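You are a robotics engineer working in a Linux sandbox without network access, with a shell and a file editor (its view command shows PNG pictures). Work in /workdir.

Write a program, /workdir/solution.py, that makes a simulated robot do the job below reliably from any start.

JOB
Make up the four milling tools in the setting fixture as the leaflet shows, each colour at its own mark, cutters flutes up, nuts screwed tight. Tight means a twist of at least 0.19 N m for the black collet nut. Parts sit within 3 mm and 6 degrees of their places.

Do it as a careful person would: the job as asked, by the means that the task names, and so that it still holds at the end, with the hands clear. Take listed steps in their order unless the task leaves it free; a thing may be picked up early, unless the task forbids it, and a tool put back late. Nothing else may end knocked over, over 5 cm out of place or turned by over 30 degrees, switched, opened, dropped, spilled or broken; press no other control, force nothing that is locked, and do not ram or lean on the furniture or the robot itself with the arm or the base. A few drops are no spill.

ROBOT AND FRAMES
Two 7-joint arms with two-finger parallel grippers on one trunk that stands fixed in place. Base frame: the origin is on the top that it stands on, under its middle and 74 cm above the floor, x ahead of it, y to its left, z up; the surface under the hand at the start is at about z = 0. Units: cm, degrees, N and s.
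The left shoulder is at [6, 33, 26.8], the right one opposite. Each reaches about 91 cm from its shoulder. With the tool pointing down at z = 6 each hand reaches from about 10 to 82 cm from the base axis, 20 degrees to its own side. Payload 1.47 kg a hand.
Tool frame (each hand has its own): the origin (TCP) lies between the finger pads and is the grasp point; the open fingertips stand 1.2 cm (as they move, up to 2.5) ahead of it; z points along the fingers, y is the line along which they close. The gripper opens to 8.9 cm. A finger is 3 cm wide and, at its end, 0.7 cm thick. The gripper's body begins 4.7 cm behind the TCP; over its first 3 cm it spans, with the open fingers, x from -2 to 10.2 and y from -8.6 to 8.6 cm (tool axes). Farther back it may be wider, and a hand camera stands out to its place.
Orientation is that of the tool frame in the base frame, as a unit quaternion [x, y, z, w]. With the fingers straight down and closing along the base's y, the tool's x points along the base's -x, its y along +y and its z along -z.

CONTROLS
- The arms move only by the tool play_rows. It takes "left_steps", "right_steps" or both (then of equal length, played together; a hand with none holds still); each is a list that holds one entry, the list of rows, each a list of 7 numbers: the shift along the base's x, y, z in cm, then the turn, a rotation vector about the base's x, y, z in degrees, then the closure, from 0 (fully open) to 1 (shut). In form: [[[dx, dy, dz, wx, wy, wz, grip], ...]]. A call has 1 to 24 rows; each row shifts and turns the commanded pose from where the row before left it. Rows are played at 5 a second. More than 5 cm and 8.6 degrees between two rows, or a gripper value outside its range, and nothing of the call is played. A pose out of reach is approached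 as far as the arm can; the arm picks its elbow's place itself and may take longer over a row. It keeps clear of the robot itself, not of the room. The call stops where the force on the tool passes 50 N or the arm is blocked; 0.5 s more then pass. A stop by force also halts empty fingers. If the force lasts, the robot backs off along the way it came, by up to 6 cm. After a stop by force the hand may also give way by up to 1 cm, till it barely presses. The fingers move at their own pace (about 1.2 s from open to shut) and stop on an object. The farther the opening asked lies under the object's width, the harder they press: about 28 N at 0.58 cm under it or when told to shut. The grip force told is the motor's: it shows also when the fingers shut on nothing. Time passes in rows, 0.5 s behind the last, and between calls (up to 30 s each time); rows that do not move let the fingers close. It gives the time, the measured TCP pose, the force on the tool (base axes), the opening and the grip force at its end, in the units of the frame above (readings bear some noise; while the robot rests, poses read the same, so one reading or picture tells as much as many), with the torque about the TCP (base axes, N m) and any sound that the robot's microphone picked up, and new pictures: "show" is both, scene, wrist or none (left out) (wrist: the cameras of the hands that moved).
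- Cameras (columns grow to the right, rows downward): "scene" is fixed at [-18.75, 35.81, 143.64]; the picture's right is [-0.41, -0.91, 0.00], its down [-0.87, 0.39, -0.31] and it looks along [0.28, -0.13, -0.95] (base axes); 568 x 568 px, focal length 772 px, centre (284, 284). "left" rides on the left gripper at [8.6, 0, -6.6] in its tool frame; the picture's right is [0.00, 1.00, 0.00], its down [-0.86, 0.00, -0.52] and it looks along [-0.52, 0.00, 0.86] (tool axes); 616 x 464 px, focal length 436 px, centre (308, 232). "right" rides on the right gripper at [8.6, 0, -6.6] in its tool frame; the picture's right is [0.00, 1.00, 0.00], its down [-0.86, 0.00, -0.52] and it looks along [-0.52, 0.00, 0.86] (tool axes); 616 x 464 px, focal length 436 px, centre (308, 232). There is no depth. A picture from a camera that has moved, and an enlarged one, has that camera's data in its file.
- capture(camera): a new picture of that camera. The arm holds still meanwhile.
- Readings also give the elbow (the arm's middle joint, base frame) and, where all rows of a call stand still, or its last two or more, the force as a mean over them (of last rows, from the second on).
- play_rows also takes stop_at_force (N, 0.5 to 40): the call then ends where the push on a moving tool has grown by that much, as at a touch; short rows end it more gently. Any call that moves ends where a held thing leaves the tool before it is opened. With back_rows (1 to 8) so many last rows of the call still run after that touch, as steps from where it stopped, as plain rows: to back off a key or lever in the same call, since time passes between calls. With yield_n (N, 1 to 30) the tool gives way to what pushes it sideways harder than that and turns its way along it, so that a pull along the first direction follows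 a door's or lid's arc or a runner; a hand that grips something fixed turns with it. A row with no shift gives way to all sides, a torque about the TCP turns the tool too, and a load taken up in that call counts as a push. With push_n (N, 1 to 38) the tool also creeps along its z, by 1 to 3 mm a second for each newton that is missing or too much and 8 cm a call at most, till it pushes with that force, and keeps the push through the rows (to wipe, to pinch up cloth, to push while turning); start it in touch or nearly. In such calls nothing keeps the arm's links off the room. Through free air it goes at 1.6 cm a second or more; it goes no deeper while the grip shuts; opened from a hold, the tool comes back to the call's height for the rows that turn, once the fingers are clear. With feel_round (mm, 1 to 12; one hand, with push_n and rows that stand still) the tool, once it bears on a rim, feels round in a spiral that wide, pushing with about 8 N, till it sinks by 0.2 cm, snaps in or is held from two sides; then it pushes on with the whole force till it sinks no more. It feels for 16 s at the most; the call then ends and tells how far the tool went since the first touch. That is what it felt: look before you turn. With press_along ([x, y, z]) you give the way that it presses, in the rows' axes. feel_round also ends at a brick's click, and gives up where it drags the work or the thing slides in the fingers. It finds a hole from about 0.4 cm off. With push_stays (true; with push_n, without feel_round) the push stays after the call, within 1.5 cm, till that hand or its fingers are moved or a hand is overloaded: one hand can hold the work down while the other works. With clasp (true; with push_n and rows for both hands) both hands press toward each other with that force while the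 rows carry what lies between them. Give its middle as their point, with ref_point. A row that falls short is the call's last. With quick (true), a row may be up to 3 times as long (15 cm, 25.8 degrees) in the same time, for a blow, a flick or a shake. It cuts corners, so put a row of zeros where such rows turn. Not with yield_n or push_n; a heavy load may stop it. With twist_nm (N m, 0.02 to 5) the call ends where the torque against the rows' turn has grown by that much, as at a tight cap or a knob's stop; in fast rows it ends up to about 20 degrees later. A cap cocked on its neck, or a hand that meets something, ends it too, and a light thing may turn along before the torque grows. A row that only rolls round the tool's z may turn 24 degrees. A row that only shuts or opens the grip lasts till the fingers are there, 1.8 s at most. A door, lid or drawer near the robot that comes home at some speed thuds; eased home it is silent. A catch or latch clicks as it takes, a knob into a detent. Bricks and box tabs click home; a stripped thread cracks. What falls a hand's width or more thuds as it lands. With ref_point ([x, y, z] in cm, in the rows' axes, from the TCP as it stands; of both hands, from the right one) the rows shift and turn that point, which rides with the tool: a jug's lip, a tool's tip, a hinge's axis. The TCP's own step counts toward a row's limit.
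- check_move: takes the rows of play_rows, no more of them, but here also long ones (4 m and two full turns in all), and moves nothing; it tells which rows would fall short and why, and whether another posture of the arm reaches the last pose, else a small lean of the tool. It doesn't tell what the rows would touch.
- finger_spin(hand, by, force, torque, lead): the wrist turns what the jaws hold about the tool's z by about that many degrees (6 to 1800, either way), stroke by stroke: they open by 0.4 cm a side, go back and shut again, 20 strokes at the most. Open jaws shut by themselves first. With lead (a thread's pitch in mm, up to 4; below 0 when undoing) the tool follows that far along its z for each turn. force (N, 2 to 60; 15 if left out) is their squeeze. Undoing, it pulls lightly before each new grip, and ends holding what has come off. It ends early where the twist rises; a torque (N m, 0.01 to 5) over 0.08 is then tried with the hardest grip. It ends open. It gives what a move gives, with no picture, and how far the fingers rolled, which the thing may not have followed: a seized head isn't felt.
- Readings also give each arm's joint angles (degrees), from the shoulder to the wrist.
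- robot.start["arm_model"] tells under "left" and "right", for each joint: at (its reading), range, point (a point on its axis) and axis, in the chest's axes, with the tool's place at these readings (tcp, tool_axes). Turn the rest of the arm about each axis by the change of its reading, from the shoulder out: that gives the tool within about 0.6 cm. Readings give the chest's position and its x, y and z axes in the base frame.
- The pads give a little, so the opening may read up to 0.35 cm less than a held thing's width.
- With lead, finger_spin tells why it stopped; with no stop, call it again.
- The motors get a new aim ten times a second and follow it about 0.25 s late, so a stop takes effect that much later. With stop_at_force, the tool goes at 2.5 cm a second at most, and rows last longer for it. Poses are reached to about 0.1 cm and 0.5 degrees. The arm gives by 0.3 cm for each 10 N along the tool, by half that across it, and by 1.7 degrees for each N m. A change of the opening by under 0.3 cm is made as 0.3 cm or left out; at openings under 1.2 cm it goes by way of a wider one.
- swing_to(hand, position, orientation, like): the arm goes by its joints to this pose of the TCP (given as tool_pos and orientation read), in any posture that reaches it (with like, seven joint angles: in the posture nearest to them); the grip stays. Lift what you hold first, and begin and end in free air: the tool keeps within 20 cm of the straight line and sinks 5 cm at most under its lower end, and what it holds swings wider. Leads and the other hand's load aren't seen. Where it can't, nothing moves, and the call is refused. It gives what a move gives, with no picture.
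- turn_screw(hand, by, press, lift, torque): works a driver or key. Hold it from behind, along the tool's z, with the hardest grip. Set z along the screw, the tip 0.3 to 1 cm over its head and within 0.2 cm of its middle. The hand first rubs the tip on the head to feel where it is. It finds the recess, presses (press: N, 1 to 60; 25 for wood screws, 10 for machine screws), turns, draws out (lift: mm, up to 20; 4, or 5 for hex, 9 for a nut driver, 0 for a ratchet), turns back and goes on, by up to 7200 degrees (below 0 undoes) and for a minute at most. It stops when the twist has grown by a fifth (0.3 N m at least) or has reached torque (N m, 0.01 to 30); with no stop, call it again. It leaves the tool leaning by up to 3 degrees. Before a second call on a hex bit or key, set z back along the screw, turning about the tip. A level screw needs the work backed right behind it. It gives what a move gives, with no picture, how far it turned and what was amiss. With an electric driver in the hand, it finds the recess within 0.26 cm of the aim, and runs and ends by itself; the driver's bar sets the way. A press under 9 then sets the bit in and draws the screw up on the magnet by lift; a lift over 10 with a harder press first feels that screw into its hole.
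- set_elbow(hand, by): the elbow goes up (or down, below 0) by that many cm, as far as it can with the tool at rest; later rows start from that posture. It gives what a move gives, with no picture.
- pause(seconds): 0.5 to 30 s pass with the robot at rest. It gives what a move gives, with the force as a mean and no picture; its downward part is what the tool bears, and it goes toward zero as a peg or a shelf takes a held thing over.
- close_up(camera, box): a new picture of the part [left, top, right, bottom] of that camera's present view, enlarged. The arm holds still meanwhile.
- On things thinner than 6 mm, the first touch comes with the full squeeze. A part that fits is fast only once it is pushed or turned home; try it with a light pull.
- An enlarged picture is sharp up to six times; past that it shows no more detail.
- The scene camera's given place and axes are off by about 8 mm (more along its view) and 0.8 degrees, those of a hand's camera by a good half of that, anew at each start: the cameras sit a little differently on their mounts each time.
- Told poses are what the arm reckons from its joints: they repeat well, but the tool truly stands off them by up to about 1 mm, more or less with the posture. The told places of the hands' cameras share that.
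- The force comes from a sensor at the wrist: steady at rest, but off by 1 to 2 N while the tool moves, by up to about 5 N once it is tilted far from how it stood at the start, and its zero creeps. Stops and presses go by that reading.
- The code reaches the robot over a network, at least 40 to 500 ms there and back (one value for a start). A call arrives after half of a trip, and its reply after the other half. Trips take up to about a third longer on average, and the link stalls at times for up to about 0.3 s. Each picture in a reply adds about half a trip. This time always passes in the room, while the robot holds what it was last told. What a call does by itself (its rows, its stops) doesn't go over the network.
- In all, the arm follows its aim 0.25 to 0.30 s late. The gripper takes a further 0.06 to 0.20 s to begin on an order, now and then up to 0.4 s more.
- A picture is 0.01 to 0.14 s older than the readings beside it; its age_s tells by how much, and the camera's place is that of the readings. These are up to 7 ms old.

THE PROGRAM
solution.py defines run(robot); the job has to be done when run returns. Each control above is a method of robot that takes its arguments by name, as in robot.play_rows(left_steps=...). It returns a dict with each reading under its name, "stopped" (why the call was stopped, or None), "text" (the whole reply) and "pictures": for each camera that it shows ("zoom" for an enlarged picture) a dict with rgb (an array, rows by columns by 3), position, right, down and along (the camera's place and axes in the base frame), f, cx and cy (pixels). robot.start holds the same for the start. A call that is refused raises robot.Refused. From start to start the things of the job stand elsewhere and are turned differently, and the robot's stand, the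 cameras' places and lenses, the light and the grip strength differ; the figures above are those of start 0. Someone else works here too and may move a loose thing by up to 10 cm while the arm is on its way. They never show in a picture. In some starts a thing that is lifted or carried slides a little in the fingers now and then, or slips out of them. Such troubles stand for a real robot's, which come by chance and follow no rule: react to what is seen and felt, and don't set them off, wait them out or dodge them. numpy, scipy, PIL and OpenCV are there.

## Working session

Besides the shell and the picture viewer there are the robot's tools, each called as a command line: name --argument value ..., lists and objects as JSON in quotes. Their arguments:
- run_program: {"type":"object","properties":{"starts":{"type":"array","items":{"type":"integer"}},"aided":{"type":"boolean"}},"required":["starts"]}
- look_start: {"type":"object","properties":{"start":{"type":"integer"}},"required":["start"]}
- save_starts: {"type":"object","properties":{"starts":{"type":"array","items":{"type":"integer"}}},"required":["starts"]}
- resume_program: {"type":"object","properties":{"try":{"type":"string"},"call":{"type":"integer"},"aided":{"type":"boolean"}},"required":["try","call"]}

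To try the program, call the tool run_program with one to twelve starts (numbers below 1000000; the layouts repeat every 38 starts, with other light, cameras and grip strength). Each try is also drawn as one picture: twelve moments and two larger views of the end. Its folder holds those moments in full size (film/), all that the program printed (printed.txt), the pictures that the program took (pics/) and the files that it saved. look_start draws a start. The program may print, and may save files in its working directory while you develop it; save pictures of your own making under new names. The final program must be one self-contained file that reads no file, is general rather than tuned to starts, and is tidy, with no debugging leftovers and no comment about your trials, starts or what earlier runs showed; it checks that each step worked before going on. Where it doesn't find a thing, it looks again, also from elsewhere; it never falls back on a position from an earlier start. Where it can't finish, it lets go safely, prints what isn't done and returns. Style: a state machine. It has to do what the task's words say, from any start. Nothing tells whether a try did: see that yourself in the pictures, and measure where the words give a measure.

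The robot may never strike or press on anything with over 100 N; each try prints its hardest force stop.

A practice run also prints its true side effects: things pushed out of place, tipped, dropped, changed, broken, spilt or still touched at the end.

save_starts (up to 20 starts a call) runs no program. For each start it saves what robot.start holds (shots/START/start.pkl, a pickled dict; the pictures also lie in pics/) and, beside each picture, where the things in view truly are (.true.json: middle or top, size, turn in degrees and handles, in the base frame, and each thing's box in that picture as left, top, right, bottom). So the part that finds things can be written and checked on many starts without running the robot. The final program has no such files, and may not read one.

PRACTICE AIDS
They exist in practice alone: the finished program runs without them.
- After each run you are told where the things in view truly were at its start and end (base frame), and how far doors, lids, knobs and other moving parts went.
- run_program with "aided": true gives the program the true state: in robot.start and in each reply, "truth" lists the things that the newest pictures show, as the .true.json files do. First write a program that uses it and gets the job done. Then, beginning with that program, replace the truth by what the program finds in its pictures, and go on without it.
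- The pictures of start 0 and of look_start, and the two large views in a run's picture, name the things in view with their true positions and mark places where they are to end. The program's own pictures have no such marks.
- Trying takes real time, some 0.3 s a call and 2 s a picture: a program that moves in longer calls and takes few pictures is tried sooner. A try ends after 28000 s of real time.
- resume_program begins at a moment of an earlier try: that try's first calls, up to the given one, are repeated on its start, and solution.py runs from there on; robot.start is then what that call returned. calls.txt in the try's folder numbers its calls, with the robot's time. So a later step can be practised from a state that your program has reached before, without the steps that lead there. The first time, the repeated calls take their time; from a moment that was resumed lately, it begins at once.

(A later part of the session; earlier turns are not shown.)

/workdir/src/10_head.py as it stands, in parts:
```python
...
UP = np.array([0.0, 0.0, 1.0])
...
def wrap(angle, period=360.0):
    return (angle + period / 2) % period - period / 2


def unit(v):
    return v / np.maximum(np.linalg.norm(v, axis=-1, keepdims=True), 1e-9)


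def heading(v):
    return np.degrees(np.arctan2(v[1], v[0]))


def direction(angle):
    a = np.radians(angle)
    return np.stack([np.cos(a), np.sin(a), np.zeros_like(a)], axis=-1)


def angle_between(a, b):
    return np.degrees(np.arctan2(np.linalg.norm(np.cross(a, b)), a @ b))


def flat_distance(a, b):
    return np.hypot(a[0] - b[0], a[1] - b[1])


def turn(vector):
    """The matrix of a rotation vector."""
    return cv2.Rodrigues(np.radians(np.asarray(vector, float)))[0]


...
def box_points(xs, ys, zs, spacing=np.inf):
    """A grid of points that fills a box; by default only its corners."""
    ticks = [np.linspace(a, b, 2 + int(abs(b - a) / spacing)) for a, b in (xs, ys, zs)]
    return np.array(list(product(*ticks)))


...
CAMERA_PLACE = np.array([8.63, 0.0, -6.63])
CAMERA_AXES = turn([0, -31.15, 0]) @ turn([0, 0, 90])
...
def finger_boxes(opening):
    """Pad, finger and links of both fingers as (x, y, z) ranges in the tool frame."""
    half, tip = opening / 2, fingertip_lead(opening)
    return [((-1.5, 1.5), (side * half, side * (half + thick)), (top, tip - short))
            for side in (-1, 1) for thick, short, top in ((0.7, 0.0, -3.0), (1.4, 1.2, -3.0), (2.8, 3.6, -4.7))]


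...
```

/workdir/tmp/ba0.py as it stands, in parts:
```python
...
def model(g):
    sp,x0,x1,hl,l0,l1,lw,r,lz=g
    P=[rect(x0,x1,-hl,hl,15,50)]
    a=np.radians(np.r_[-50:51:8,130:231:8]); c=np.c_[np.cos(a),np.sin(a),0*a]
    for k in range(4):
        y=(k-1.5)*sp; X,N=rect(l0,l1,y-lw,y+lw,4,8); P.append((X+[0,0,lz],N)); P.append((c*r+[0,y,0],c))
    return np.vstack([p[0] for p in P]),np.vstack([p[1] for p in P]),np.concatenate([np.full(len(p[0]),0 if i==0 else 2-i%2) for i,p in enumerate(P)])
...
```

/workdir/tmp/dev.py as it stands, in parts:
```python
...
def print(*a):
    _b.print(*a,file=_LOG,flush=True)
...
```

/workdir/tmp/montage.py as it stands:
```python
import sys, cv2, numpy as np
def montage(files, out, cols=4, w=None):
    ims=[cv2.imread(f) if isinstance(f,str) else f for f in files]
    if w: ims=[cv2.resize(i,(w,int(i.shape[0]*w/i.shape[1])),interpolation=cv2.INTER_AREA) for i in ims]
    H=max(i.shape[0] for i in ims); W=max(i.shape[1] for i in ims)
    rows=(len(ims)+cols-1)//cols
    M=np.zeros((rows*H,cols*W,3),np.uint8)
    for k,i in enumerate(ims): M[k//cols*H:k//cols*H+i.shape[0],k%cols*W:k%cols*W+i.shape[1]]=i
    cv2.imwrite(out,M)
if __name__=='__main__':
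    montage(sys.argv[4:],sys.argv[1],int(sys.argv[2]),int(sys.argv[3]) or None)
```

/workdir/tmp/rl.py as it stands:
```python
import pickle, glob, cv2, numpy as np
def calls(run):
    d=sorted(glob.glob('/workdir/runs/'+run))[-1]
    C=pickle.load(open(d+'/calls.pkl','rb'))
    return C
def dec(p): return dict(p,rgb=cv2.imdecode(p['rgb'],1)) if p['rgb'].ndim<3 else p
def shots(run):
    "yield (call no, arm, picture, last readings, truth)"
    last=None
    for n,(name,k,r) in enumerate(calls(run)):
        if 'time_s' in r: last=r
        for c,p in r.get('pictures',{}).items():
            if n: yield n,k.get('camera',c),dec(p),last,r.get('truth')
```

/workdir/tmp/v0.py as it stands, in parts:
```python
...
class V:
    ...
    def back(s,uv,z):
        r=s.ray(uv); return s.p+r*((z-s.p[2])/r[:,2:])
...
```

View /workdir/tmp/m.jpg

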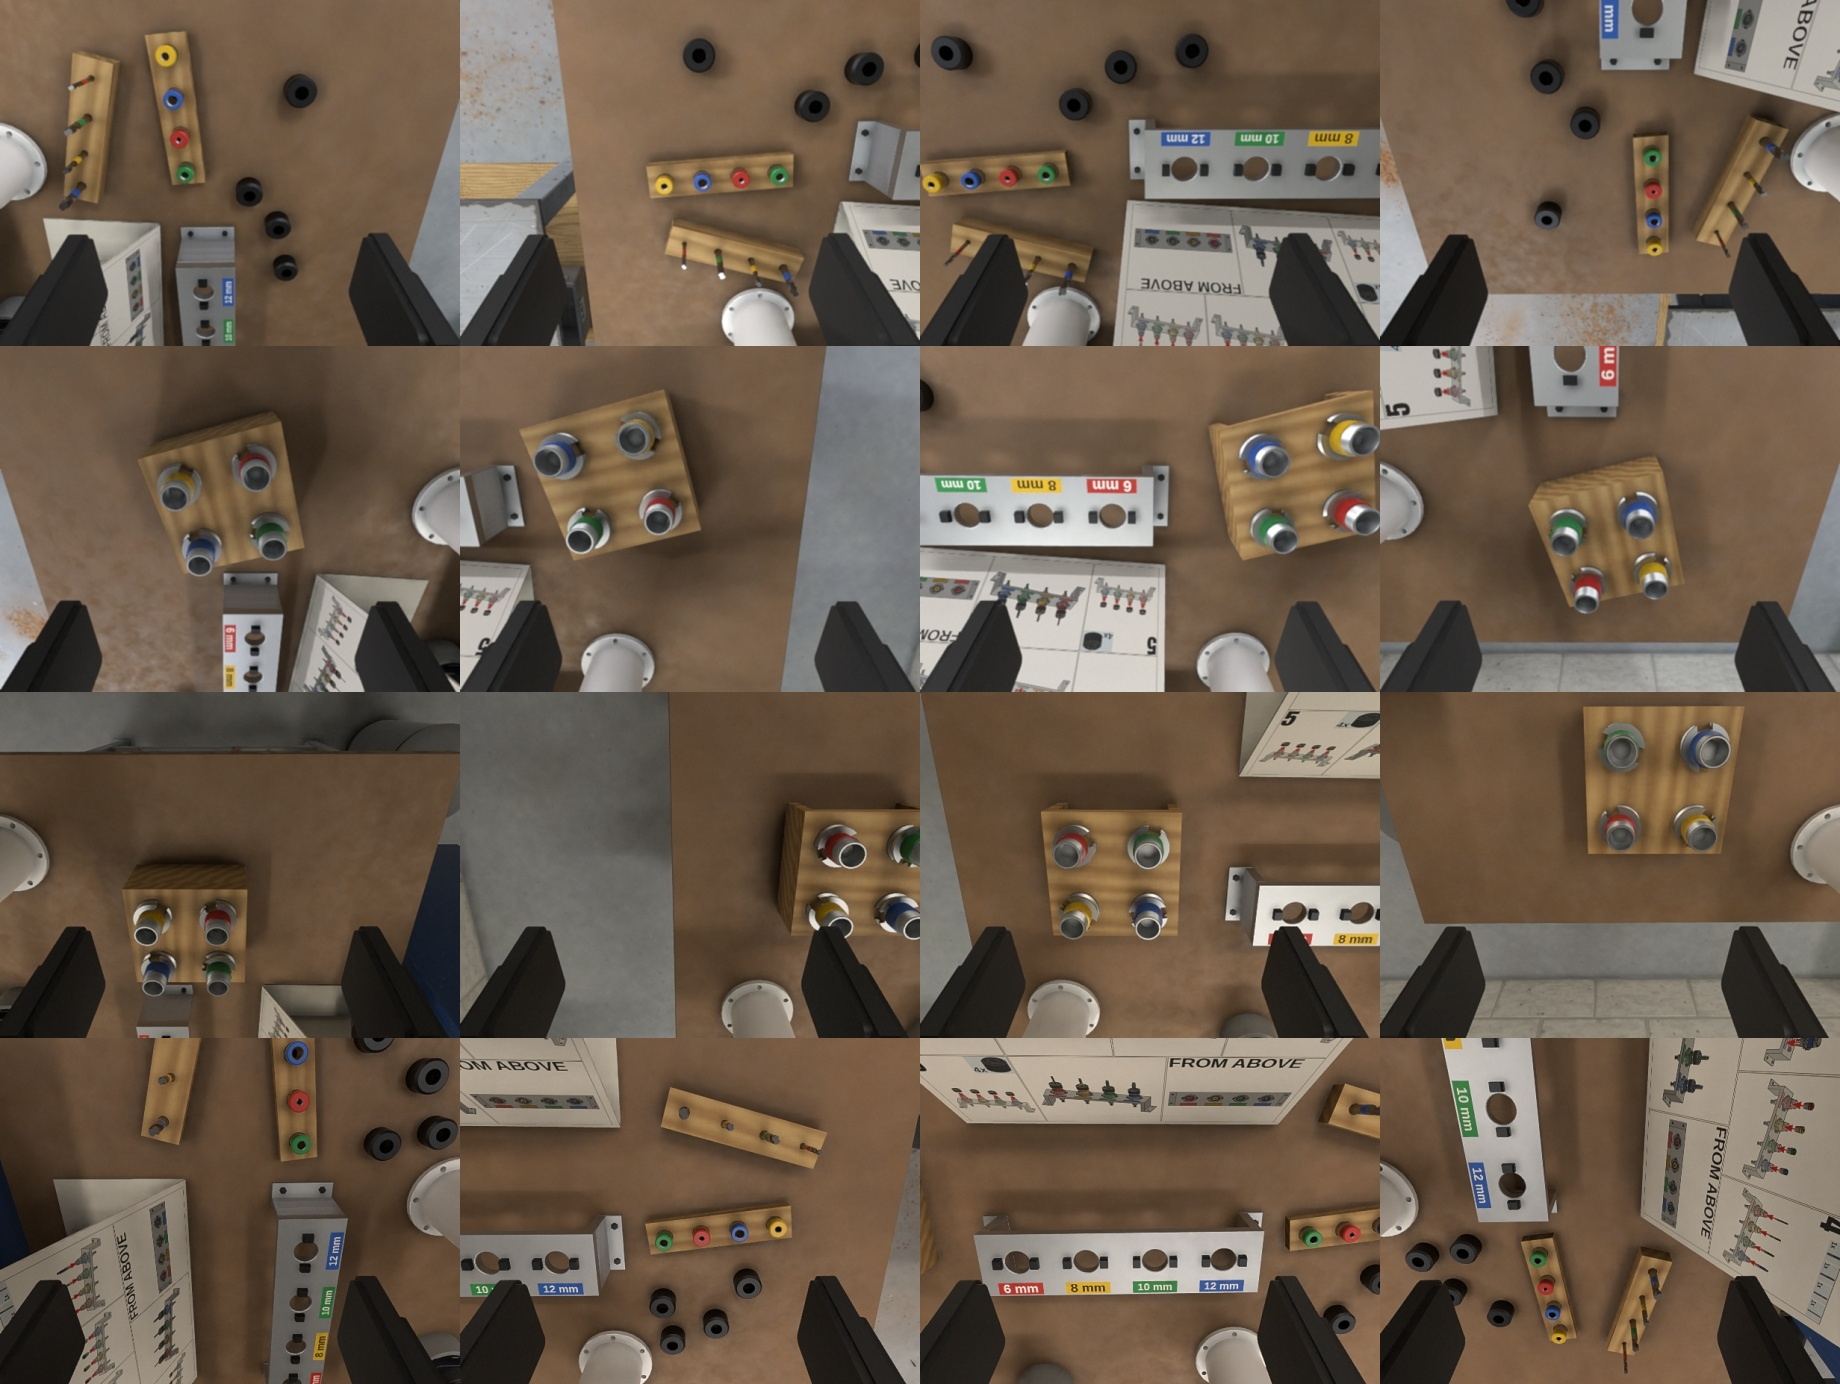

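```bash
cd /workdir; cat > src/20_parts.py <<'E'


# ---------------------------------------------------------------- the parts

COLOURS = ("red", "yellow", "green", "blue")
KINDS = ("holder", "collet", "cutter", "nut")
SHANK = {"red": 0.6, "yellow": 0.8, "green": 1.0, "blue": 1.2}
FLANGE_TOP, FLANGE_RADIUS, SLOT_WIDTH = 8.6, 2.5, 1.55


@dataclass(frozen=True)
class Shape:
    """A body of revolution. Heights count from its foot."""
    profile: tuple      # (height, radius) from the foot to the top
    painted: tuple      # the heights between which it bears its colour
    bore: float         # radius of the opening in its top
    width: float        # where it is gripped
    grip: float         # height of the TCP when it is gripped from above
    stored: float       # z of the foot in its stand or block
    seated: float       # z of the foot in the finished tool

    @property
    def length(self):
        return self.profile[-1][0]

    @property
    def radius(self):
        return max(r for _, r in self.profile)

    def radius_at(self, height):
        heights, radii = np.array(self.profile).T
        return np.interp(height, heights + np.arange(len(heights)) * 1e-5, radii, left=0, right=0)


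def shape_of(kind, colour):
    if kind == "holder":
        profile = ((0, 0.4), (0.25, 0.62), (0.75, 0.62), (1.0, 0.45), (1.8, 0.45), (1.8, 0.8), (2.15, 0.8),
                   (2.15, 0.9), (7.0, 1.58), (7.0, 2.5), (7.45, 2.5), (7.8, 2.15), (8.15, 2.5), (8.6, 2.5),
                   (8.6, 1.8), (10.3, 1.8), (10.5, 1.6), (11.9, 1.6), (12.0, 1.5))
        return Shape(profile, (8.6, 10.5), 1.35, 3.6, 11.4, 0.8, 0.8)
    if kind == "collet":
        profile = ((0, 0.85), (2.3, 1.25), (3.25, 1.25), (3.4, 1.06))
        return Shape(profile, (2.3, 3.4), SHANK[colour] / 2 + 0.14, 2.5, 4.75, 0.6, 10.6)
    if kind == "cutter":
        profile = tuple((height, SHANK[colour] / 2) for height in (0, 4.0, 5.3, 8.0))
        return Shape(profile, (4.0, 5.3), 0.0, SHANK[colour], 8.0, 0.8, 10.6)
    return Shape(((0, 2.1), (2.3, 2.1), (2.6, 1.8)), (0, 2.6), 0.95, 4.2, 3.0, 0.0, 11.7)


@dataclass(frozen=True, eq=False)
class Part:
    """A part at a pose. slot points along the drive slots of a holder."""
    kind: str
    colour: str
    foot: np.ndarray
    axis: np.ndarray
    slot: np.ndarray = None

    def __str__(self):
        return f"{self.colour} {self.kind}"

    @cached_property
    def shape(self):
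        return shape_of(self.kind, self.colour)

    @property
    def middle(self):
        """The middle of the painted stretch."""
        return self.at(np.mean(self.shape.painted))

    @property
    def tilt(self):
        return angle_between(self.axis, UP)

    def at(self, height):
        return self.foot + np.multiply.outer(height, self.axis)

    def moved(self, shift=0.0, rotation=np.eye(3), pivot=np.zeros(3)):
        slot = None if self.slot is None else rotation @ self.slot
        return replace(self, foot=rotation @ (self.foot - pivot) + pivot + shift, axis=rotation @ self.axis, slot=slot)

    def across(self, toward):
        """Two axes square to its own, the first on the side of the given point."""
        second = unit(np.cross(self.axis, toward - self.foot + 1e-6))
        return np.cross(second, self.axis), second

    def rings(self, profile, count):
        first, second = self.across(self.foot + [0.6, 0.7, 0.3])
        spokes = direction(np.arange(count) * 360 / count)[:, :2] @ np.array([first, second])
        return np.array([self.at(height) + radius * spokes for height, radius in profile])

    def surface(self):
        return self.rings(self.shape.profile, 6).reshape(-1, 3)

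    def hides(self, points, eye):
        """For each point, whether this part stands between it and the eye."""
        steps = np.geomspace(0.06, 12, 48)
        way = points[:, None] + unit(eye - points)[:, None] * steps[:, None] - self.foot
        height = way @ self.axis
        radius = np.sqrt(np.maximum((way ** 2).sum(-1) - height ** 2, 0))
        inner = np.minimum(self.shape.radius_at(height - 0.01), self.shape.radius_at(height + 0.01))
        return (radius < inner - 0.012).any(axis=1)

    def outline(self, eye):
        """Points and tangents of the rims and flanks that the eye sees."""
        shape = self.shape
        first, second = self.across(eye)
        away, above = (eye - self.foot) @ first, (eye - self.foot) @ self.axis
        points, tangents = [], []
        for height, radius in shape.profile + ((shape.length, shape.bore),):
            if radius > 0:
                spokes = direction(np.linspace(0, 360, 20 + int(radius * 20), endpoint=False))[:, :2]
                points.append(self.at(height) + radius * spokes @ np.array([first, second]))
                tangents.append(spokes @ np.array([second, -first]))
        for (h0, r0), (h1, r1) in zip(shape.profile, shape.profile[1:]):
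            slope = (r1 - r0) / max(h1 - h0, 1e-6)
            cosine = (r0 + slope * (above - h0)) / max(away, 1e-6)
            if h1 - h0 > 0.6 and abs(cosine) < 0.95:
                heights = np.arange(h0 + 0.15, h1 - 0.1, 0.15)
                for side in (-1, 1):
                    spoke = cosine * first + side * np.sqrt(1 - cosine ** 2) * second
                    points.append(self.at(heights) + np.outer(r0 + slope * (heights - h0), spoke))
                    tangents.append(np.tile(self.axis + slope * spoke, (len(heights), 1)))
        points, tangents = np.vstack(points), np.vstack(tangents)
        seen = ~self.hides(points, eye)
        if self.kind == "cutter":
            seen &= (points - self.foot) @ self.axis < shape.painted[1] + 0.01      # the flutes are not round
        return points[seen], tangents[seen]


def upright(kind, colour, place, z):
    return Part(kind, colour, np.array([place[0], place[1], z], float), UP)
E
cat > src/30_vision.py <<'E'


# ---------------------------------------------------------------- pictures

PAINTS = {"red": (0, 13, 0.5), "yellow": (50, 12, 0.68), "green": (125, 45, 0.27), "blue": (222, 25, 0.33)}


class Camera:
    """What is learnt about a hand camera: its offset on the mount and its colour cast."""

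    def __init__(self):
        self.mount = np.zeros(6)
        self.gains = np.ones(3, np.float32)


class View:
    """A picture of a hand camera together with the pose of that hand."""

    def __init__(self, picture, camera, tcp, opening):
        self.rgb, self.camera, self.tcp, self.opening = picture["rgb"], camera, tcp, opening
        self.focal, self.centre = picture["f"], np.array([picture["cx"], picture["cy"]])
        told = np.column_stack([picture[key] for key in ("right", "down", "along")])
        self.tool = Rotation.from_matrix(told).as_matrix() @ CAMERA_AXES.T
        self.size = np.array(self.rgb.shape[1::-1])
        self.refresh()

    def refresh(self):
        """Takes over the camera's present calibration."""
        self.remount(self.camera.mount)
        self._masks = {}

    def remount(self, mount):
        self.eye = self.tcp + self.tool @ (CAMERA_PLACE + mount[:3])
        self.axes = self.tool @ turn(mount[3:]) @ CAMERA_AXES

    def project(self, points):
        local = (points - self.eye) @ self.axes
        return self.centre + self.focal * local[..., :2] / np.maximum(local[..., 2:], 0.5)

    def ray(self, pixel):
        return self.axes @ np.append((pixel - self.centre) / self.focal, 1.0)

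    def on_level(self, pixel, z):
        ray = self.ray(pixel)
        return self.eye + ray * (z - self.eye[2]) / min(ray[2], -0.05)

    def scale_at(self, point):
        """Pixels to the cm."""
        return self.focal / max((point - self.eye) @ self.axes[:, 2], 0.5)

    def blank(self):
        return np.zeros(self.rgb.shape[:2], np.uint8)

    def fill(self, canvas, points, value):
        """Draws the convex hull of points in space."""
        pixels = np.clip(self.project(points.reshape(-1, 3)) - 0.5, -2000, 2000)
        cv2.fillConvexPoly(canvas, cv2.convexHull(np.round(pixels * 16).astype(np.int32)), value, shift=4)

    def smooth(self):
        return cv2.GaussianBlur(self.rgb.astype(np.float32) * self.camera.gains, (0, 0), 0.8)

    def mask(self, name):
        """Where the picture shows a paint, 'black', 'pale' or 'brown', or is 'free' of the fingers."""
        if not self._masks:
            hue, saturation, value = cv2.split(cv2.cvtColor(self.smooth() / 255, cv2.COLOR_RGB2HSV))
            fingers = self.blank()
            for box in finger_boxes(self.opening):
                self.fill(fingers, self.tcp + box_points(*box) @ self.tool.T, 1)
            free = cv2.dilate(fingers, np.ones((7, 7))) == 0
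            masks = {colour: (abs(wrap(hue - middle)) < spread) & (saturation > least) & (value * saturation > 0.04)
                     for colour, (middle, spread, least) in PAINTS.items()}
            brown = (abs(hue - 28) < 14) & (saturation > 0.3) & ~masks["yellow"]
            light = np.median(value[brown & free] if (brown & free).mean() > 0.05 else value[free])
            masks["black"] = (value < 0.4 * light) | ((value < 0.8 * light) & (saturation < 0.24))
            masks["pale"] = (value > light) & (saturation < 0.27)
            masks.update(brown=brown, free=free)
            self._masks = {key: (mask & free).astype(np.uint8) for key, mask in masks.items()}
        return self._masks[name]

    def read(self, name, points):
        """The named mask at points in space; 0 outside the picture."""
        return pick(self.mask(name), self.project(points))

    def blobs(self, name, least=6, bridge=3):
        """Centre and area of each patch of the named mask."""
        mask = cv2.morphologyEx(self.mask(name), cv2.MORPH_CLOSE, np.ones((bridge, bridge)))
        _, _, stats, centres = cv2.connectedComponentsWithStats(mask)
        return [(centre + 0.5, area) for centre, area in zip(centres[1:], stats[1:, 4]) if area >= least]


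def pick(image, pixels):
    column, row = np.floor(pixels[..., 0]).astype(int), np.floor(pixels[..., 1]).astype(int)
    inside = (column >= 0) & (column < image.shape[1]) & (row >= 0) & (row < image.shape[0])
    return image[row * inside, column * inside] * inside.astype(float)


def sample(image, pixels):
    maps = np.clip(pixels - 0.5, -9, 9999).astype(np.float32)
    return cv2.remap(image, maps[..., 0], maps[..., 1], cv2.INTER_CUBIC, borderMode=cv2.BORDER_REPLICATE)


class Edges:
    """The edges that a view shows near the points of a model.

    drawn is the model's paint as the view should show it and seen is the paint that it does show.
    Where the model's paint ends, only an edge at which the seen paint ends likewise is taken.
    """

    def __init__(self, view, points, tangents, drawn, seen, reach):
        pixels = view.project(points)
        normals = unit(view.project(points + 0.01 * tangents) - pixels)[:, ::-1] * [1, -1]
        offsets = np.arange(-reach - 3, reach + 3.01, 0.5)
        lines = pixels[:, None] + offsets[:, None] * normals[:, None]
        colour, paint = sample(view.smooth(), lines), pick(seen, lines)
        slope = np.linalg.norm(colour[:, 7:-5] - colour[:, 5:-7], axis=2)
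        side = pick(drawn, pixels + 1.6 * normals) - pick(drawn, pixels - 1.6 * normals)
        rise = (paint[:, 12:] + paint[:, 9:-3] - paint[:, 3:-9] - paint[:, :-12]) / 2
        agrees = np.where(side[:, None] == 0, 1.0, rise * side[:, None]) >= 0.5
        peak = (slope[:, 1:-1] >= slope[:, :-2]) & (slope[:, 1:-1] > slope[:, 2:]) & (slope[:, 1:-1] > 4)
        merit = slope[:, 1:-1] * peak * agrees[:, 1:-1] * np.exp(-(offsets[7:-7] / reach) ** 2)
        best, each = merit.argmax(axis=1) + 1, np.arange(len(points))
        before, top, after = (slope[each, best + step] for step in (-1, 0, 1))
        found = offsets[6:-6][best] + 0.25 * (before - after) / np.minimum(before - 2 * top + after, -1e-6)
        in_sight = pick(view.mask("free"), pixels) > 0
        used = in_sight & (merit.max(axis=1) > 0) & ((side != 0) | (reach <= 3))
        self.view, self.expected, self.expected_paint = view, in_sight.sum(), (in_sight & (side != 0)).sum()
        self.points, self.normals, self.of_paint = points[used], normals[used], side[used] != 0
        self.pixels = (pixels + found[:, None] * normals)[used]

    def misses(self, points):
        """How many pixels the given places of the model's points lie off their edges."""
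        return ((self.view.project(points) - self.pixels) * self.normals).sum(axis=1)


def solve(misses, start, spread, tolerance):
    """Robust least squares in pixels; each unknown is drawn toward 0 by its spread."""
    def residuals(x):
        miss = misses(x)
        return np.concatenate([np.sign(miss) * tolerance * np.sqrt(np.log1p((miss / tolerance) ** 2)), x / spread])
    return least_squares(residuals, start, x_scale=spread, max_nfev=12).x


def climb(score, start, steps, halvings):
    """Pattern search for the highest score."""
    best, steps = np.array(start, float), np.diag(np.array(steps, float))
    top = score(best)
    for _ in range(halvings):
        for _ in range(12):
            trials = [best + sign * step for step in steps for sign in (-1, 1)]
            scores = [score(trial) for trial in trials]
            if max(scores) <= top:
                break
            best, top = trials[int(np.argmax(scores))], max(scores)
        steps = steps / 2
    return best, top


# ---------------------------------------------------------------- finding parts

def draw_paint(view, part, others=()):
    """The part's paint as the view should show it. The others may stand in front of it."""
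    canvas, pieces = view.blank(), []
    for body in (part, *others):
        shape = body.shape
        rings = body.rings(shape.profile + ((shape.length, shape.bore),), 28)
        eye_height = (view.eye - body.foot) @ body.axis
        for i, ((h0, _), (h1, _)) in enumerate(zip(shape.profile, shape.profile[1:])):
            if h1 > h0:
                painted = body is part and shape.painted[0] <= h0 and h1 <= shape.painted[1]
                pieces.append((np.linalg.norm(body.at(np.clip(eye_height, h0, h1)) - view.eye), rings[i:i + 2], painted))
        if eye_height > shape.length and body.kind == "collet":
            pieces.append((np.linalg.norm(body.at(shape.length) - view.eye) - 0.01, rings[-1], False))
    for _, points, painted in sorted(pieces, key=lambda piece: -piece[0]):
        view.fill(canvas, points, int(painted))
    return canvas


def overlap(view, part, reach, others=()):
    """The best agreement (0 to 1) of drawn and seen paint within reach cm, and the part shifted there.

    The agreement is None where the view does not show enough of that place.
    """
    scale = view.scale_at(part.middle)
    slack = int(min(reach * scale, 220)) + 1
    pixel = view.project(part.middle)
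    if scale > 120 or (pixel < -slack).any() or (pixel > view.size + slack).any():
        return None, part
    drawn = draw_paint(view, part, others)
    area = int(drawn.sum())
    if area < 12:
        return None, part
    rim = int(0.35 * scale) + 2
    left, top, width, height = cv2.boundingRect(drawn)

    def cut(image, margin):
        padded = cv2.copyMakeBorder(image, *[margin] * 4, cv2.BORDER_CONSTANT)
        return padded[top:top + height + 2 * margin, left:left + width + 2 * margin].astype(np.float32)

    template = cut(drawn, rim)
    surround = cv2.dilate(template, cv2.getStructuringElement(cv2.MORPH_ELLIPSE, (2 * rim + 1,) * 2))
    seen, free = cut(view.mask(part.colour), rim + slack), cut(view.mask("free"), rim + slack)
    both, shown, near = (cv2.matchTemplate(image, kernel, cv2.TM_CCORR)
                         for image, kernel in ((seen, template), (free, template), (seen, surround)))
    enough = shown > 0.7 * area
    if not enough.any():
        return None, part
    agreement = enough * both / np.maximum((shown + area) / 2 + near - both, 1)
    row, column = np.unravel_index(agreement.argmax(), agreement.shape)
    place = view.on_level(pixel + [column - slack, row - slack], part.middle[2])
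    return float(agreement[row, column]), part.moved(place - part.middle)


def part_edges(view, part, reach, others=()):
    points, tangents = part.outline(view.eye)
    seen = np.ones(len(points), bool)
    for other in others:
        seen &= ~other.hides(points, view.eye)
    seen[0] = True
    return Edges(view, points[seen], tangents[seen], draw_paint(view, part), view.mask(part.colour), reach)


def fit_part(views, part, spread, basis=np.eye(3), others=(), reaches=(6, 3, 2, 1.5)):
    """Lays the part's outline on the edges in the views.

    spread tells how far it may shift along and turn about the axes of basis.
    Gives the fitted part and the share of its painted outline that lies on edges.
    """
    def motion(x):
        return basis @ x[:3], turn(basis @ x[3:]), part.middle

    def carry(points, x):
        shift, rotation, pivot = motion(x)
        return (points - pivot) @ rotation.T + pivot + shift

    x = np.zeros(6)
    for reach in reaches:
        shift, rotation, pivot = motion(x)
        edges = [part_edges(view, part.moved(*motion(x)), reach, others) for view in views]
        homes = [(e.points - pivot - shift) @ rotation + pivot for e in edges]
        x = solve(lambda x: np.concatenate([e.misses(carry(home, x)) for e, home in zip(edges, homes)]),
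                  x, np.array(spread, float), reach / 3)
    hits = sum((abs(e.misses(carry(home, x)))[e.of_paint] < 1.5).sum() for e, home in zip(edges, homes))
    return part.moved(*motion(x)), hits / max(sum(e.expected_paint for e in edges), 10)


def evidence(views, part, reach=0.5):
    """How strongly the views together speak for the part, and its mean place in those that show it."""
    results = [(agreement, moved) for agreement, moved in (overlap(view, part, reach) for view in views)
               if agreement is not None]
    good = [moved.foot for agreement, moved in results if agreement > 0.3]
    if good:
        part = part.moved(np.median(good, axis=0) - part.foot)
    return sum(max(agreement - 0.25, -0.08) for agreement, _ in results), part


def seeds(view, kind, colour):
    """Pixels at which the view might show such a part."""
    if kind != "nut":
        return [centre for centre, area in view.blobs(colour) if area < 25000]
    depth = cv2.distanceTransform(cv2.morphologyEx(view.mask("black"), cv2.MORPH_CLOSE, np.ones((9, 9))), cv2.DIST_L2, 5)
    peaks = ((depth == cv2.dilate(depth, np.ones((25, 25)))) & (depth > 5)).astype(np.uint8)
    centres = cv2.connectedComponentsWithStats(peaks)[3][1:] + 0.5
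    return [centre for centre in centres
            if 0.6 < pick(depth, centre) / view.scale_at(view.on_level(centre, 1.5)) < 3.2]


def find_stored(views, kind, colour, allowed):
    """Upright parts of that kind and colour at their storage height, as (evidence, part), the surest first."""
    shape, guesses, found = shape_of(kind, colour), [], []
    for view in views:
        for pixel in seeds(view, kind, colour):
            place = view.on_level(pixel, shape.stored + np.mean(shape.painted))
            if allowed(place):
                agreement, guess = overlap(view, upright(kind, colour, place, shape.stored), shape.radius)
                if agreement is not None and agreement > (0.6 if kind == "nut" else 0.3):
                    guesses.append((agreement, guess))
    for _, guess in distinct(guesses, 0.5)[:14]:
        found.append(evidence(views, guess))
    return distinct(found, 3.0)


def distinct(scored, apart):
    """Of (score, part) pairs that stand close together, only the best."""
    kept = []
    for score, part in sorted(scored, key=lambda pair: -pair[0]):
        if all(flat_distance(part.middle, other.middle) > apart for _, other in kept):
            kept.append((score, part))
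    return kept


def find_slot(views, holder):
    """The holder with the direction of its drive slots, from the notches' edges in its flange."""
    angles = np.arange(0.0, 360.0, 1.0)
    along, aside = direction(angles)[:, None], direction(angles + 90)[:, None]
    total, count = np.zeros(360), np.zeros(360)
    for view in views:
        image, step = view.smooth(), 1.3 / view.scale_at(holder.middle)
        weight = view.scale_at(holder.middle)
        for side in (-1, 1):
            wall = holder.at(FLANGE_TOP) + along * np.linspace(1.85, 2.3, 5)[:, None] + side * aside * SLOT_WIDTH / 2
            seen = ~holder.hides(wall.reshape(-1, 3) + 0.02 * UP, view.eye).reshape(360, -1) * view.read("free", wall)
            notch, flange = (sample(image, view.project(wall + way * side * step * aside)) for way in (-1, 1))
            bluer = (flange[..., 2] - notch[..., 2]) / (flange[..., 2] + notch[..., 2] + 20)
            total += weight * (np.clip(bluer, -0.25, 0.25) * seen).sum(axis=1)
            count += weight * seen.sum(axis=1)
    total, count = total[:180] + total[180:], count[:180] + count[180:]
    score = total / np.maximum(count, 0.5 * count.max() + 1e-6)
    score = sum(np.roll(score, shift) * (3 - abs(shift)) / 9 for shift in range(-2, 3))
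    return replace(holder, slot=direction(float(score.argmax()))), float(score.max())
E
cat > src/40_bench.py <<'E'


# ---------------------------------------------------------------- fixture and leaflet

PLATE_TOP, STATION_PITCH, HOLE_RADIUS = 7.8, 9.0, 1.64
PLATE = ((-5.0, 4.0), (-18.5, 18.5))
MARK = ((-4.78, -3.02), (-2.98, 2.98))
SHEET_WIDTH, SHEET_RUN, SHEET_HEIGHT, LEAFLET_DEPTH = 42.0, 18.4, 26.3, 19.3


@dataclass(frozen=True, eq=False)
class Frame:
    """A place and a heading on the bench."""
    origin: np.ndarray
    yaw: float

    def to_base(self, points):
        return np.asarray(points, float) @ turn([0, 0, self.yaw]).T + self.origin

    def to_local(self, points):
        return (np.asarray(points, float) - self.origin) @ turn([0, 0, self.yaw])

    def changed(self, x):
        return replace(self, origin=self.origin + x[:3], yaw=self.yaw + x[3])


def rectangle(xs, ys, z):
    """Points and tangents along the sides of a level rectangle."""
    sides = [([x, y, z], [0, 1, 0]) for x in xs for y in np.arange(ys[0] + 0.3, ys[1] - 0.2, 0.6)]
    sides += [([x, y, z], [1, 0, 0]) for y in ys for x in np.arange(xs[0] + 0.25, xs[1] - 0.2, 0.3)]
    return np.array(sides, float).transpose(1, 0, 2)


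class Fixture(Frame):
    """Its origin is amid the four holes on the plate; y runs from blue to red, x away from the marks."""

    @staticmethod
    def offset(colour):
        return np.array([0.0, (1.5 - COLOURS.index(colour)) * STATION_PITCH, 0.0])

    @classmethod
    def mark_offset(cls, colour):
        return cls.offset(colour) + [np.mean(MARK[0]), 0, 0]

    def hole(self, colour):
        return self.to_base(self.offset(colour))

    def edges(self, view, reach, parts=()):
        """The edges of plate, holes and marks in a view, where no part hides them."""
        spokes = direction(np.concatenate([np.arange(-48, 49, 6.0), np.arange(132, 229, 6.0)]))
        rims = [np.array([self.offset(c) + HOLE_RADIUS * spokes, np.cross(UP, spokes)]) for c in COLOURS]
        groups = {"pale": np.concatenate([rectangle(*PLATE, 0.0), *rims], axis=1)}
        for colour in COLOURS:
            groups[colour] = rectangle(*MARK, 0.04)
            groups[colour][0] += self.offset(colour)
        found = []
        for name, (points, tangents) in groups.items():
            points, drawn = self.to_base(points), view.blank()
            if name in COLOURS:
                view.fill(drawn, points, 1)
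            seen = view.read("free", points) > 0
            for part in parts:
                seen &= ~part.hides(points, view.eye)
            if seen.any():
                tangents = tangents[seen] @ turn([0, 0, self.yaw]).T
                found.append(Edges(view, points[seen], tangents, drawn, view.mask(name), reach))
        return found


def find_marks(view):
    """The fixture and the pixels of its marks, if the view shows two or more of them whole."""
    marks = []
    for colour in COLOURS:
        mask = cv2.morphologyEx(view.mask(colour), cv2.MORPH_CLOSE, np.ones((7, 7)))
        for contour in cv2.findContours(mask, cv2.RETR_EXTERNAL, cv2.CHAIN_APPROX_SIMPLE)[0]:
            if cv2.contourArea(contour) > 100:
                flat = np.array([view.on_level(p + 0.5, PLATE_TOP)[:2] for p in cv2.convexHull(contour)[:, 0]])
                centre, sides, _ = cv2.minAreaRect(flat.astype(np.float32))
                if abs(max(sides) - 5.9) < 0.55 and abs(min(sides) - 1.7) < 0.45:
                    marks.append((colour, np.append(centre, PLATE_TOP)))
    best = None, {}
    for (colour_a, a), (colour_b, b) in combinations(marks, 2):
        if colour_a != colour_b:
            yaw = heading(a - b) - 90
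            fixture = Fixture(a - turn([0, 0, yaw]) @ Fixture.mark_offset(colour_a), yaw)
            fitting = {colour: view.project(place) for colour, place in marks
                       if flat_distance(place, fixture.to_base(Fixture.mark_offset(colour))) < 1.3}
            if len(fitting) > max(len(best[1]), 1):
                best = fixture, fitting
    return best


def calibrate(camera, views, fixture):
    """Fits the camera's mount and the fixture's pose to views of the empty fixture.

    Gives the fixture as this arm reckons it, and the share of its edges that fit.
    """
    spread = np.array([0.6, 0.6, 0.6, 0.7, 0.7, 0.7, 3.0, 3.0, 0.3, 5.0])
    fixture = replace(fixture, origin=np.append(fixture.origin[:2], PLATE_TOP))

    def placed(x):
        for view in views:
            view.remount(x[:6])
        return fixture.changed(x[6:])

    def mark_misses(x):
        guess = placed(x)
        return np.ravel([view.project(guess.to_base(Fixture.mark_offset(colour))) - pixel
                         for view, colour, pixel in marks])

    def edge_misses(x):
        guess = placed(x)
        return np.concatenate([e.misses(guess.to_base(local)) for e, local in edges])

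    marks = [(view, colour, pixel) for view in views for colour, pixel in find_marks(view)[1].items()]
    x = solve(mark_misses, np.zeros(10), spread, 12.0)
    for reach in (10, 6, 3, 3, 2, 1.5):
        guess = placed(x)
        edges = [(e, guess.to_local(e.points)) for view in views for e in guess.edges(view, reach)]
        x = solve(edge_misses, x, spread, reach / 3)
    share = (abs(edge_misses(x)) < 1.0).sum() / max(sum(e.expected for e, _ in edges), 200)
    camera.mount, fixture = x[:6], placed(x)
    camera.gains = plate_balance(views, fixture)
    for view in views:
        view.refresh()
    return fixture, share


def plate_balance(views, fixture):
    """The colour gains that make the bare plate grey."""
    spots = fixture.to_base(box_points((2.2, 3.3), (-17, 17), (0, 0), 1.0))
    colours = np.vstack([sample(view.rgb, view.project(spots)[None])[0][view.read("free", spots) > 0] for view in views])
    colours = colours[(colours.max(axis=1) < 235) & (colours.min(axis=1) > 40)].astype(np.float32)
    if len(colours) < 20:
        return np.ones(3, np.float32)
    return np.clip(np.median(colours.mean(axis=1, keepdims=True) / colours, axis=0), 0.85, 1.15)


def find_leaflet(views, fixture):
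    """The leaflet, which faces the fixture from behind: origin amid its front edge, x toward its back."""
    slope = unit(np.array([SHEET_RUN, 0, SHEET_HEIGHT]))
    half, length = SHEET_WIDTH / 2, np.hypot(SHEET_RUN, SHEET_HEIGHT)
    border = [(np.array([0, y, 0]), slope) for y in np.linspace(2 - half, half - 2, 16)]
    border += [(slope * up + [0, side * half, 0], np.array([0, -side, 0]))
               for side in (-1, 1) for up in np.linspace(2, length - 2, 9)]
    border, inward = np.array(border).transpose(1, 0, 2)

    def contrast(origins, yaw, gap):
        total = 0.0
        inner, outer = (origins[:, None] + Frame(np.zeros(3), yaw).to_base(border + way * gap * inward) for way in (1, -1))
        for view in views:
            total += (view.read("pale", inner) * (view.read("free", outer) - view.read("pale", outer))
                      - 0.5 * view.read("brown", inner)).sum(axis=1)
        return total / len(border)

    places = fixture.to_base([(x, y, -PLATE_TOP) for x in np.arange(3, 36, 1.5) for y in np.arange(-24, 25, 2.0)])
    scores = {yaw: contrast(places, yaw, 1.6) for yaw in fixture.yaw + np.arange(-24, 25, 4.0)}
    yaw = max(scores, key=lambda key: scores[key].max())
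    x = np.append(places[scores[yaw].argmax()][:2], yaw)
    for gap in (1.0, 0.4):
        x, score = climb(lambda x: contrast(np.array([[x[0], x[1], 0]]), x[2], gap)[0], x, (gap, gap, 2 * gap), 2)
    return Frame(np.array([x[0], x[1], 0.0]), x[2]), score
E
cat > tmp/lib.py <<'E'
import glob as _g
for _f in sorted(_g.glob('/workdir/src/*.py')): exec(compile(open(_f).read(),_f,'exec'))
from rl import *
from montage import montage
import time
np.set_printoptions(suppress=True,linewidth=170,precision=2)
def tpart(t):
    n=t['name'].split(); k=n[-1]; c=n[0]
    if k not in KINDS: return None
    p=upright(k,c,t['centre'],t['centre'][2]-shape_of(k,c).length/2)
    return replace(p,slot=direction(float(t['yaw'])))
def overlay(v,parts,scale=1,crop=None):
    im=cv2.resize(v.rgb[...,::-1],None,fx=scale,fy=scale,interpolation=cv2.INTER_CUBIC)
    for p in parts:
        for q in v.project(p.outline(v.eye)[0] if isinstance(p,Part) else p)*scale-.5: cv2.circle(im,tuple(np.round(np.clip(q,-999,9999)*8).astype(int)),5,(255,0,255),-1,cv2.LINE_AA,3)
    if crop: im=cv2.getRectSubPix(im,(crop,crop),tuple(float(a) for a in v.project(parts[0].middle)*scale))
    return im
E
cd tmp; cat > t1.py <<'E'
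from lib import *
for run in ('010_start0','010_start10','010_start30','010_start25'):
    cams={'left':Camera(),'right':Camera()}; V=[];T={}
    for n,a,p,l,t in shots(run):
        v=View(p,cams[a],np.array(l[a+'_tool_pos']),l[a+'_width']); V.append(v)
        for x in t: T[x['name']+str(np.round(x['centre']))]=x
    t0=time.time()
    F=max((find_marks(v) for v in V),key=lambda f:len(f[1]))[0]
    print(run,[len(find_marks(v)[1]) for v in V],F)
    for a in cams:
        f,sh=calibrate(cams[a],[v for v in V if v.camera is cams[a]],F); print('  ',a,f.origin,round(f.yaw,2),round(sh,2),cams[a].mount,cams[a].gains)
    t1=time.time(); Lf,s=find_leaflet(V,F); print('  leaflet',Lf.to_base([9.65,0,0]),round(Lf.yaw-90,1),round(s,2),[(x['centre'],x['yaw']) for x in T.values() if x['name']=='leaflet'][:1]); t2=time.time()
    TP=[p for p in map(tpart,T.values()) if p]
    for k in KINDS:
        o=[]
        for c in (COLOURS if k!='nut' else ['black']):
            R=find_stored(V,k,c,lambda p:0<p[0]<75 and abs(p[1])<80)
            for s,p in R[:6 if k=='nut' else 2]:
                q=min([q for q in TP if q.kind==k and q.colour==c],key=lambda q:flat_distance(q.foot,p.foot))
                e='%s %.1f/%.1f'%(c[0],s,flat_distance(q.foot,p.foot))
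                if k=='holder' and p is R[0][1]:
                    h,sc=find_slot(V,p); e+=' slot %.0f (%.2f)'%(wrap(heading(h.slot)-heading(q.slot),180),sc)
                o.append(e)
        print('  ',k,' | '.join(o))
    print('  time %.1f %.1f %.1f'%(t1-t0,t2-t1,time.time()-t2))
E
python3 t1.py
```

```text
010_start0 [2, 0, 0, 2, 0, 0, 0, 0] Fixture(origin=array([29.25, 15.3 ,  7.8 ]), yaw=np.float64(0.171086428741674))
   left [28.97 15.05  7.74] -0.09 0.94 [ 0.13 -0.12 -0.4  -0.32 -0.21  0.21] [1.   1.   1.01]
   right [28.29 14.72  7.79] 0.74 1.0 [-0.47  0.2  -0.11 -0.22  0.25 -0.02] [0.99 1.   1.01]
  leaflet [52.66 21.96  0.  ] -98.8 2.0 []
   holder r 1.0/0.1 slot 3 (0.17) | r 0.2/81.4 | y 0.8/0.2 slot -1 (0.19) | y 0.1/31.8 | g 1.3/0.1 slot 1 (0.12) | g 0.2/68.4 | b 2.1/0.1 slot 0 (0.21) | b 0.2/88.1
   collet r 2.1/0.2 | r 0.3/83.9 | y 0.8/0.3 | y 0.1/88.1 | g 2.0/0.3 | g 0.4/68.2 | b 1.4/0.2 | b 0.7/38.1
   cutter r 0.7/64.6 | r 0.2/50.5 | y 0.7/0.5 | y 0.5/43.1 | g 0.5/0.6 | g 0.3/75.8 | b 0.4/30.3 | b 0.4/24.7
   nut b 2.9/0.4 | b 2.5/0.4 | b 2.0/0.2 | b 1.3/34.5 | b 1.1/42.1 | b 1.0/37.2
  time 0.7 0.3 1.2
010_start10 [2, 0, 3, 0, 0, 0, 2, 0] Fixture(origin=array([36.03,  0.39,  7.8 ]), yaw=np.float64(-179.97763230579278))
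   left [36.01  0.01  7.51] -180.04 0.93 [ 0.01 -0.06 -0.07 -0.38  0.18 -0.02] [1.   0.99 1.01]
   right [35.97 -0.07  7.76] -179.95 0.78 [-0.16  0.01  0.37 -0.04  0.09 -0.43] [1.01 1.   1.  ]
  leaflet [17.3   1.15  0.  ] -274.0 2.26 []
   holder r 1.8/0.0 slot -1 (0.15) | r 0.1/76.8 | y 0.9/0.2 slot -5 (0.10) | y 0.1/84.4 | g 2.0/0.1 slot -1 (0.12) | g 0.2/67.4 | b 2.0/0.0 slot 0 (0.16) | b 0.1/74.9
   collet r 2.0/0.1 | r 0.4/83.3 | y 1.7/0.0 | y 0.3/92.3 | g 2.0/0.1 | g 0.3/67.8 | b 1.3/0.0 | b 0.2/32.6
   cutter r 0.3/0.1 | r 0.2/44.3 | y 1.6/0.2 | y 0.1/17.0 | g 1.0/0.0 | g 0.4/26.4 | b 1.6/0.1 | b 0.5/14.6
   nut b 2.5/0.1 | b 2.5/0.1 | b 2.5/0.1 | b 1.9/0.0 | b 0.6/51.6 | b 0.4/33.9
  time 0.7 0.3 1.1
010_start30 [0, 0, 0, 0, 3, 0, 3, 2] Fixture(origin=array([ 29.65, -14.46,   7.8 ]), yaw=np.float64(0.5223250992804225))
   left [ 29.01 -14.84   7.69] 0.06 0.93 [ 0.02 -0.   -0.46 -0.06  0.29 -0.05] [0.97 0.99 1.03]
   right [ 28.99 -15.     7.92] 0.02 0.98 [-0.25  0.58 -0.09 -0.72  0.66  0.28] [0.97 1.   1.04]
  leaflet [ 55.51 -16.39   0.  ] -90.5 2.09 [([55.6, -15.6, 13.3], -91.0)]
   holder r 1.7/0.1 slot 1 (0.19) | r 0.2/71.1 | y 1.4/0.1 slot 1 (0.18) | y 0.3/37.4 | g 1.6/0.2 slot 0 (0.16) | g 0.5/38.7 | b 1.8/0.1 slot 2 (0.18) | b 0.5/45.6
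   collet r 2.1/0.2 | r 0.2/72.2 | y 0.5/0.3 | y 0.3/52.2 | g 2.0/0.2 | g 0.4/25.1 | b 1.2/0.1 | b 0.2/88.5
   cutter r 0.6/40.8 | r 0.4/45.8 | y 0.3/14.7 | y 0.2/0.3 | g 0.5/44.0 | g 0.4/20.9 | b 0.7/28.7 | b 0.3/36.0
   nut b 2.0/0.1 | b 1.9/0.1 | b 1.9/0.1 | b 1.3/0.1 | b 1.0/46.8 | b 0.5/103.2
  time 0.6 0.3 1.2
010_start25 [2, 0, 3, 3, 0, 0, 0, 0] Fixture(origin=array([23.3 , 19.82,  7.8 ]), yaw=np.float64(0.9483059177927515))
   left [23.87 20.02  7.78] -0.25 0.96 [ 0.38  0.12 -0.01 -0.51  0.14  1.1 ] [0.96 1.   1.04]
   right [23.49 20.16  7.75] 0.08 0.24 [ 0.03  0.01 -0.19 -0.05 -0.2  -0.04] [0.95 1.01 1.05]
  leaflet [54.85 21.48  0.  ] -90.1 2.03 []
   holder r 1.0/0.2 slot 3 (0.11) | r 0.2/78.9 | y 0.9/0.2 slot 0 (0.16) | y 0.2/35.7 | g 1.3/0.1 slot -1 (0.17) | g 0.3/37.2 | b 1.5/0.0 slot 0 (0.22) | b 0.3/79.6
   collet r 1.7/0.4 | r 0.3/81.9 | y 1.3/0.2 | y 0.3/95.3 | g 2.0/0.5 | g 0.3/31.2 | b 1.5/0.4 | b 0.3/40.5
   cutter r 0.8/58.4 | r 0.4/42.8 | y 1.1/0.4 | y 0.5/21.6 | g 0.5/11.7 | g 0.4/35.3 | b 0.7/0.3 | b 0.6/21.4
   nut b 2.1/0.6 | b 1.9/0.3 | b 1.1/35.0 | b 1.1/46.1 | b 1.0/50.3 | b 0.6/0.7
  time 0.6 0.3 1.2
```

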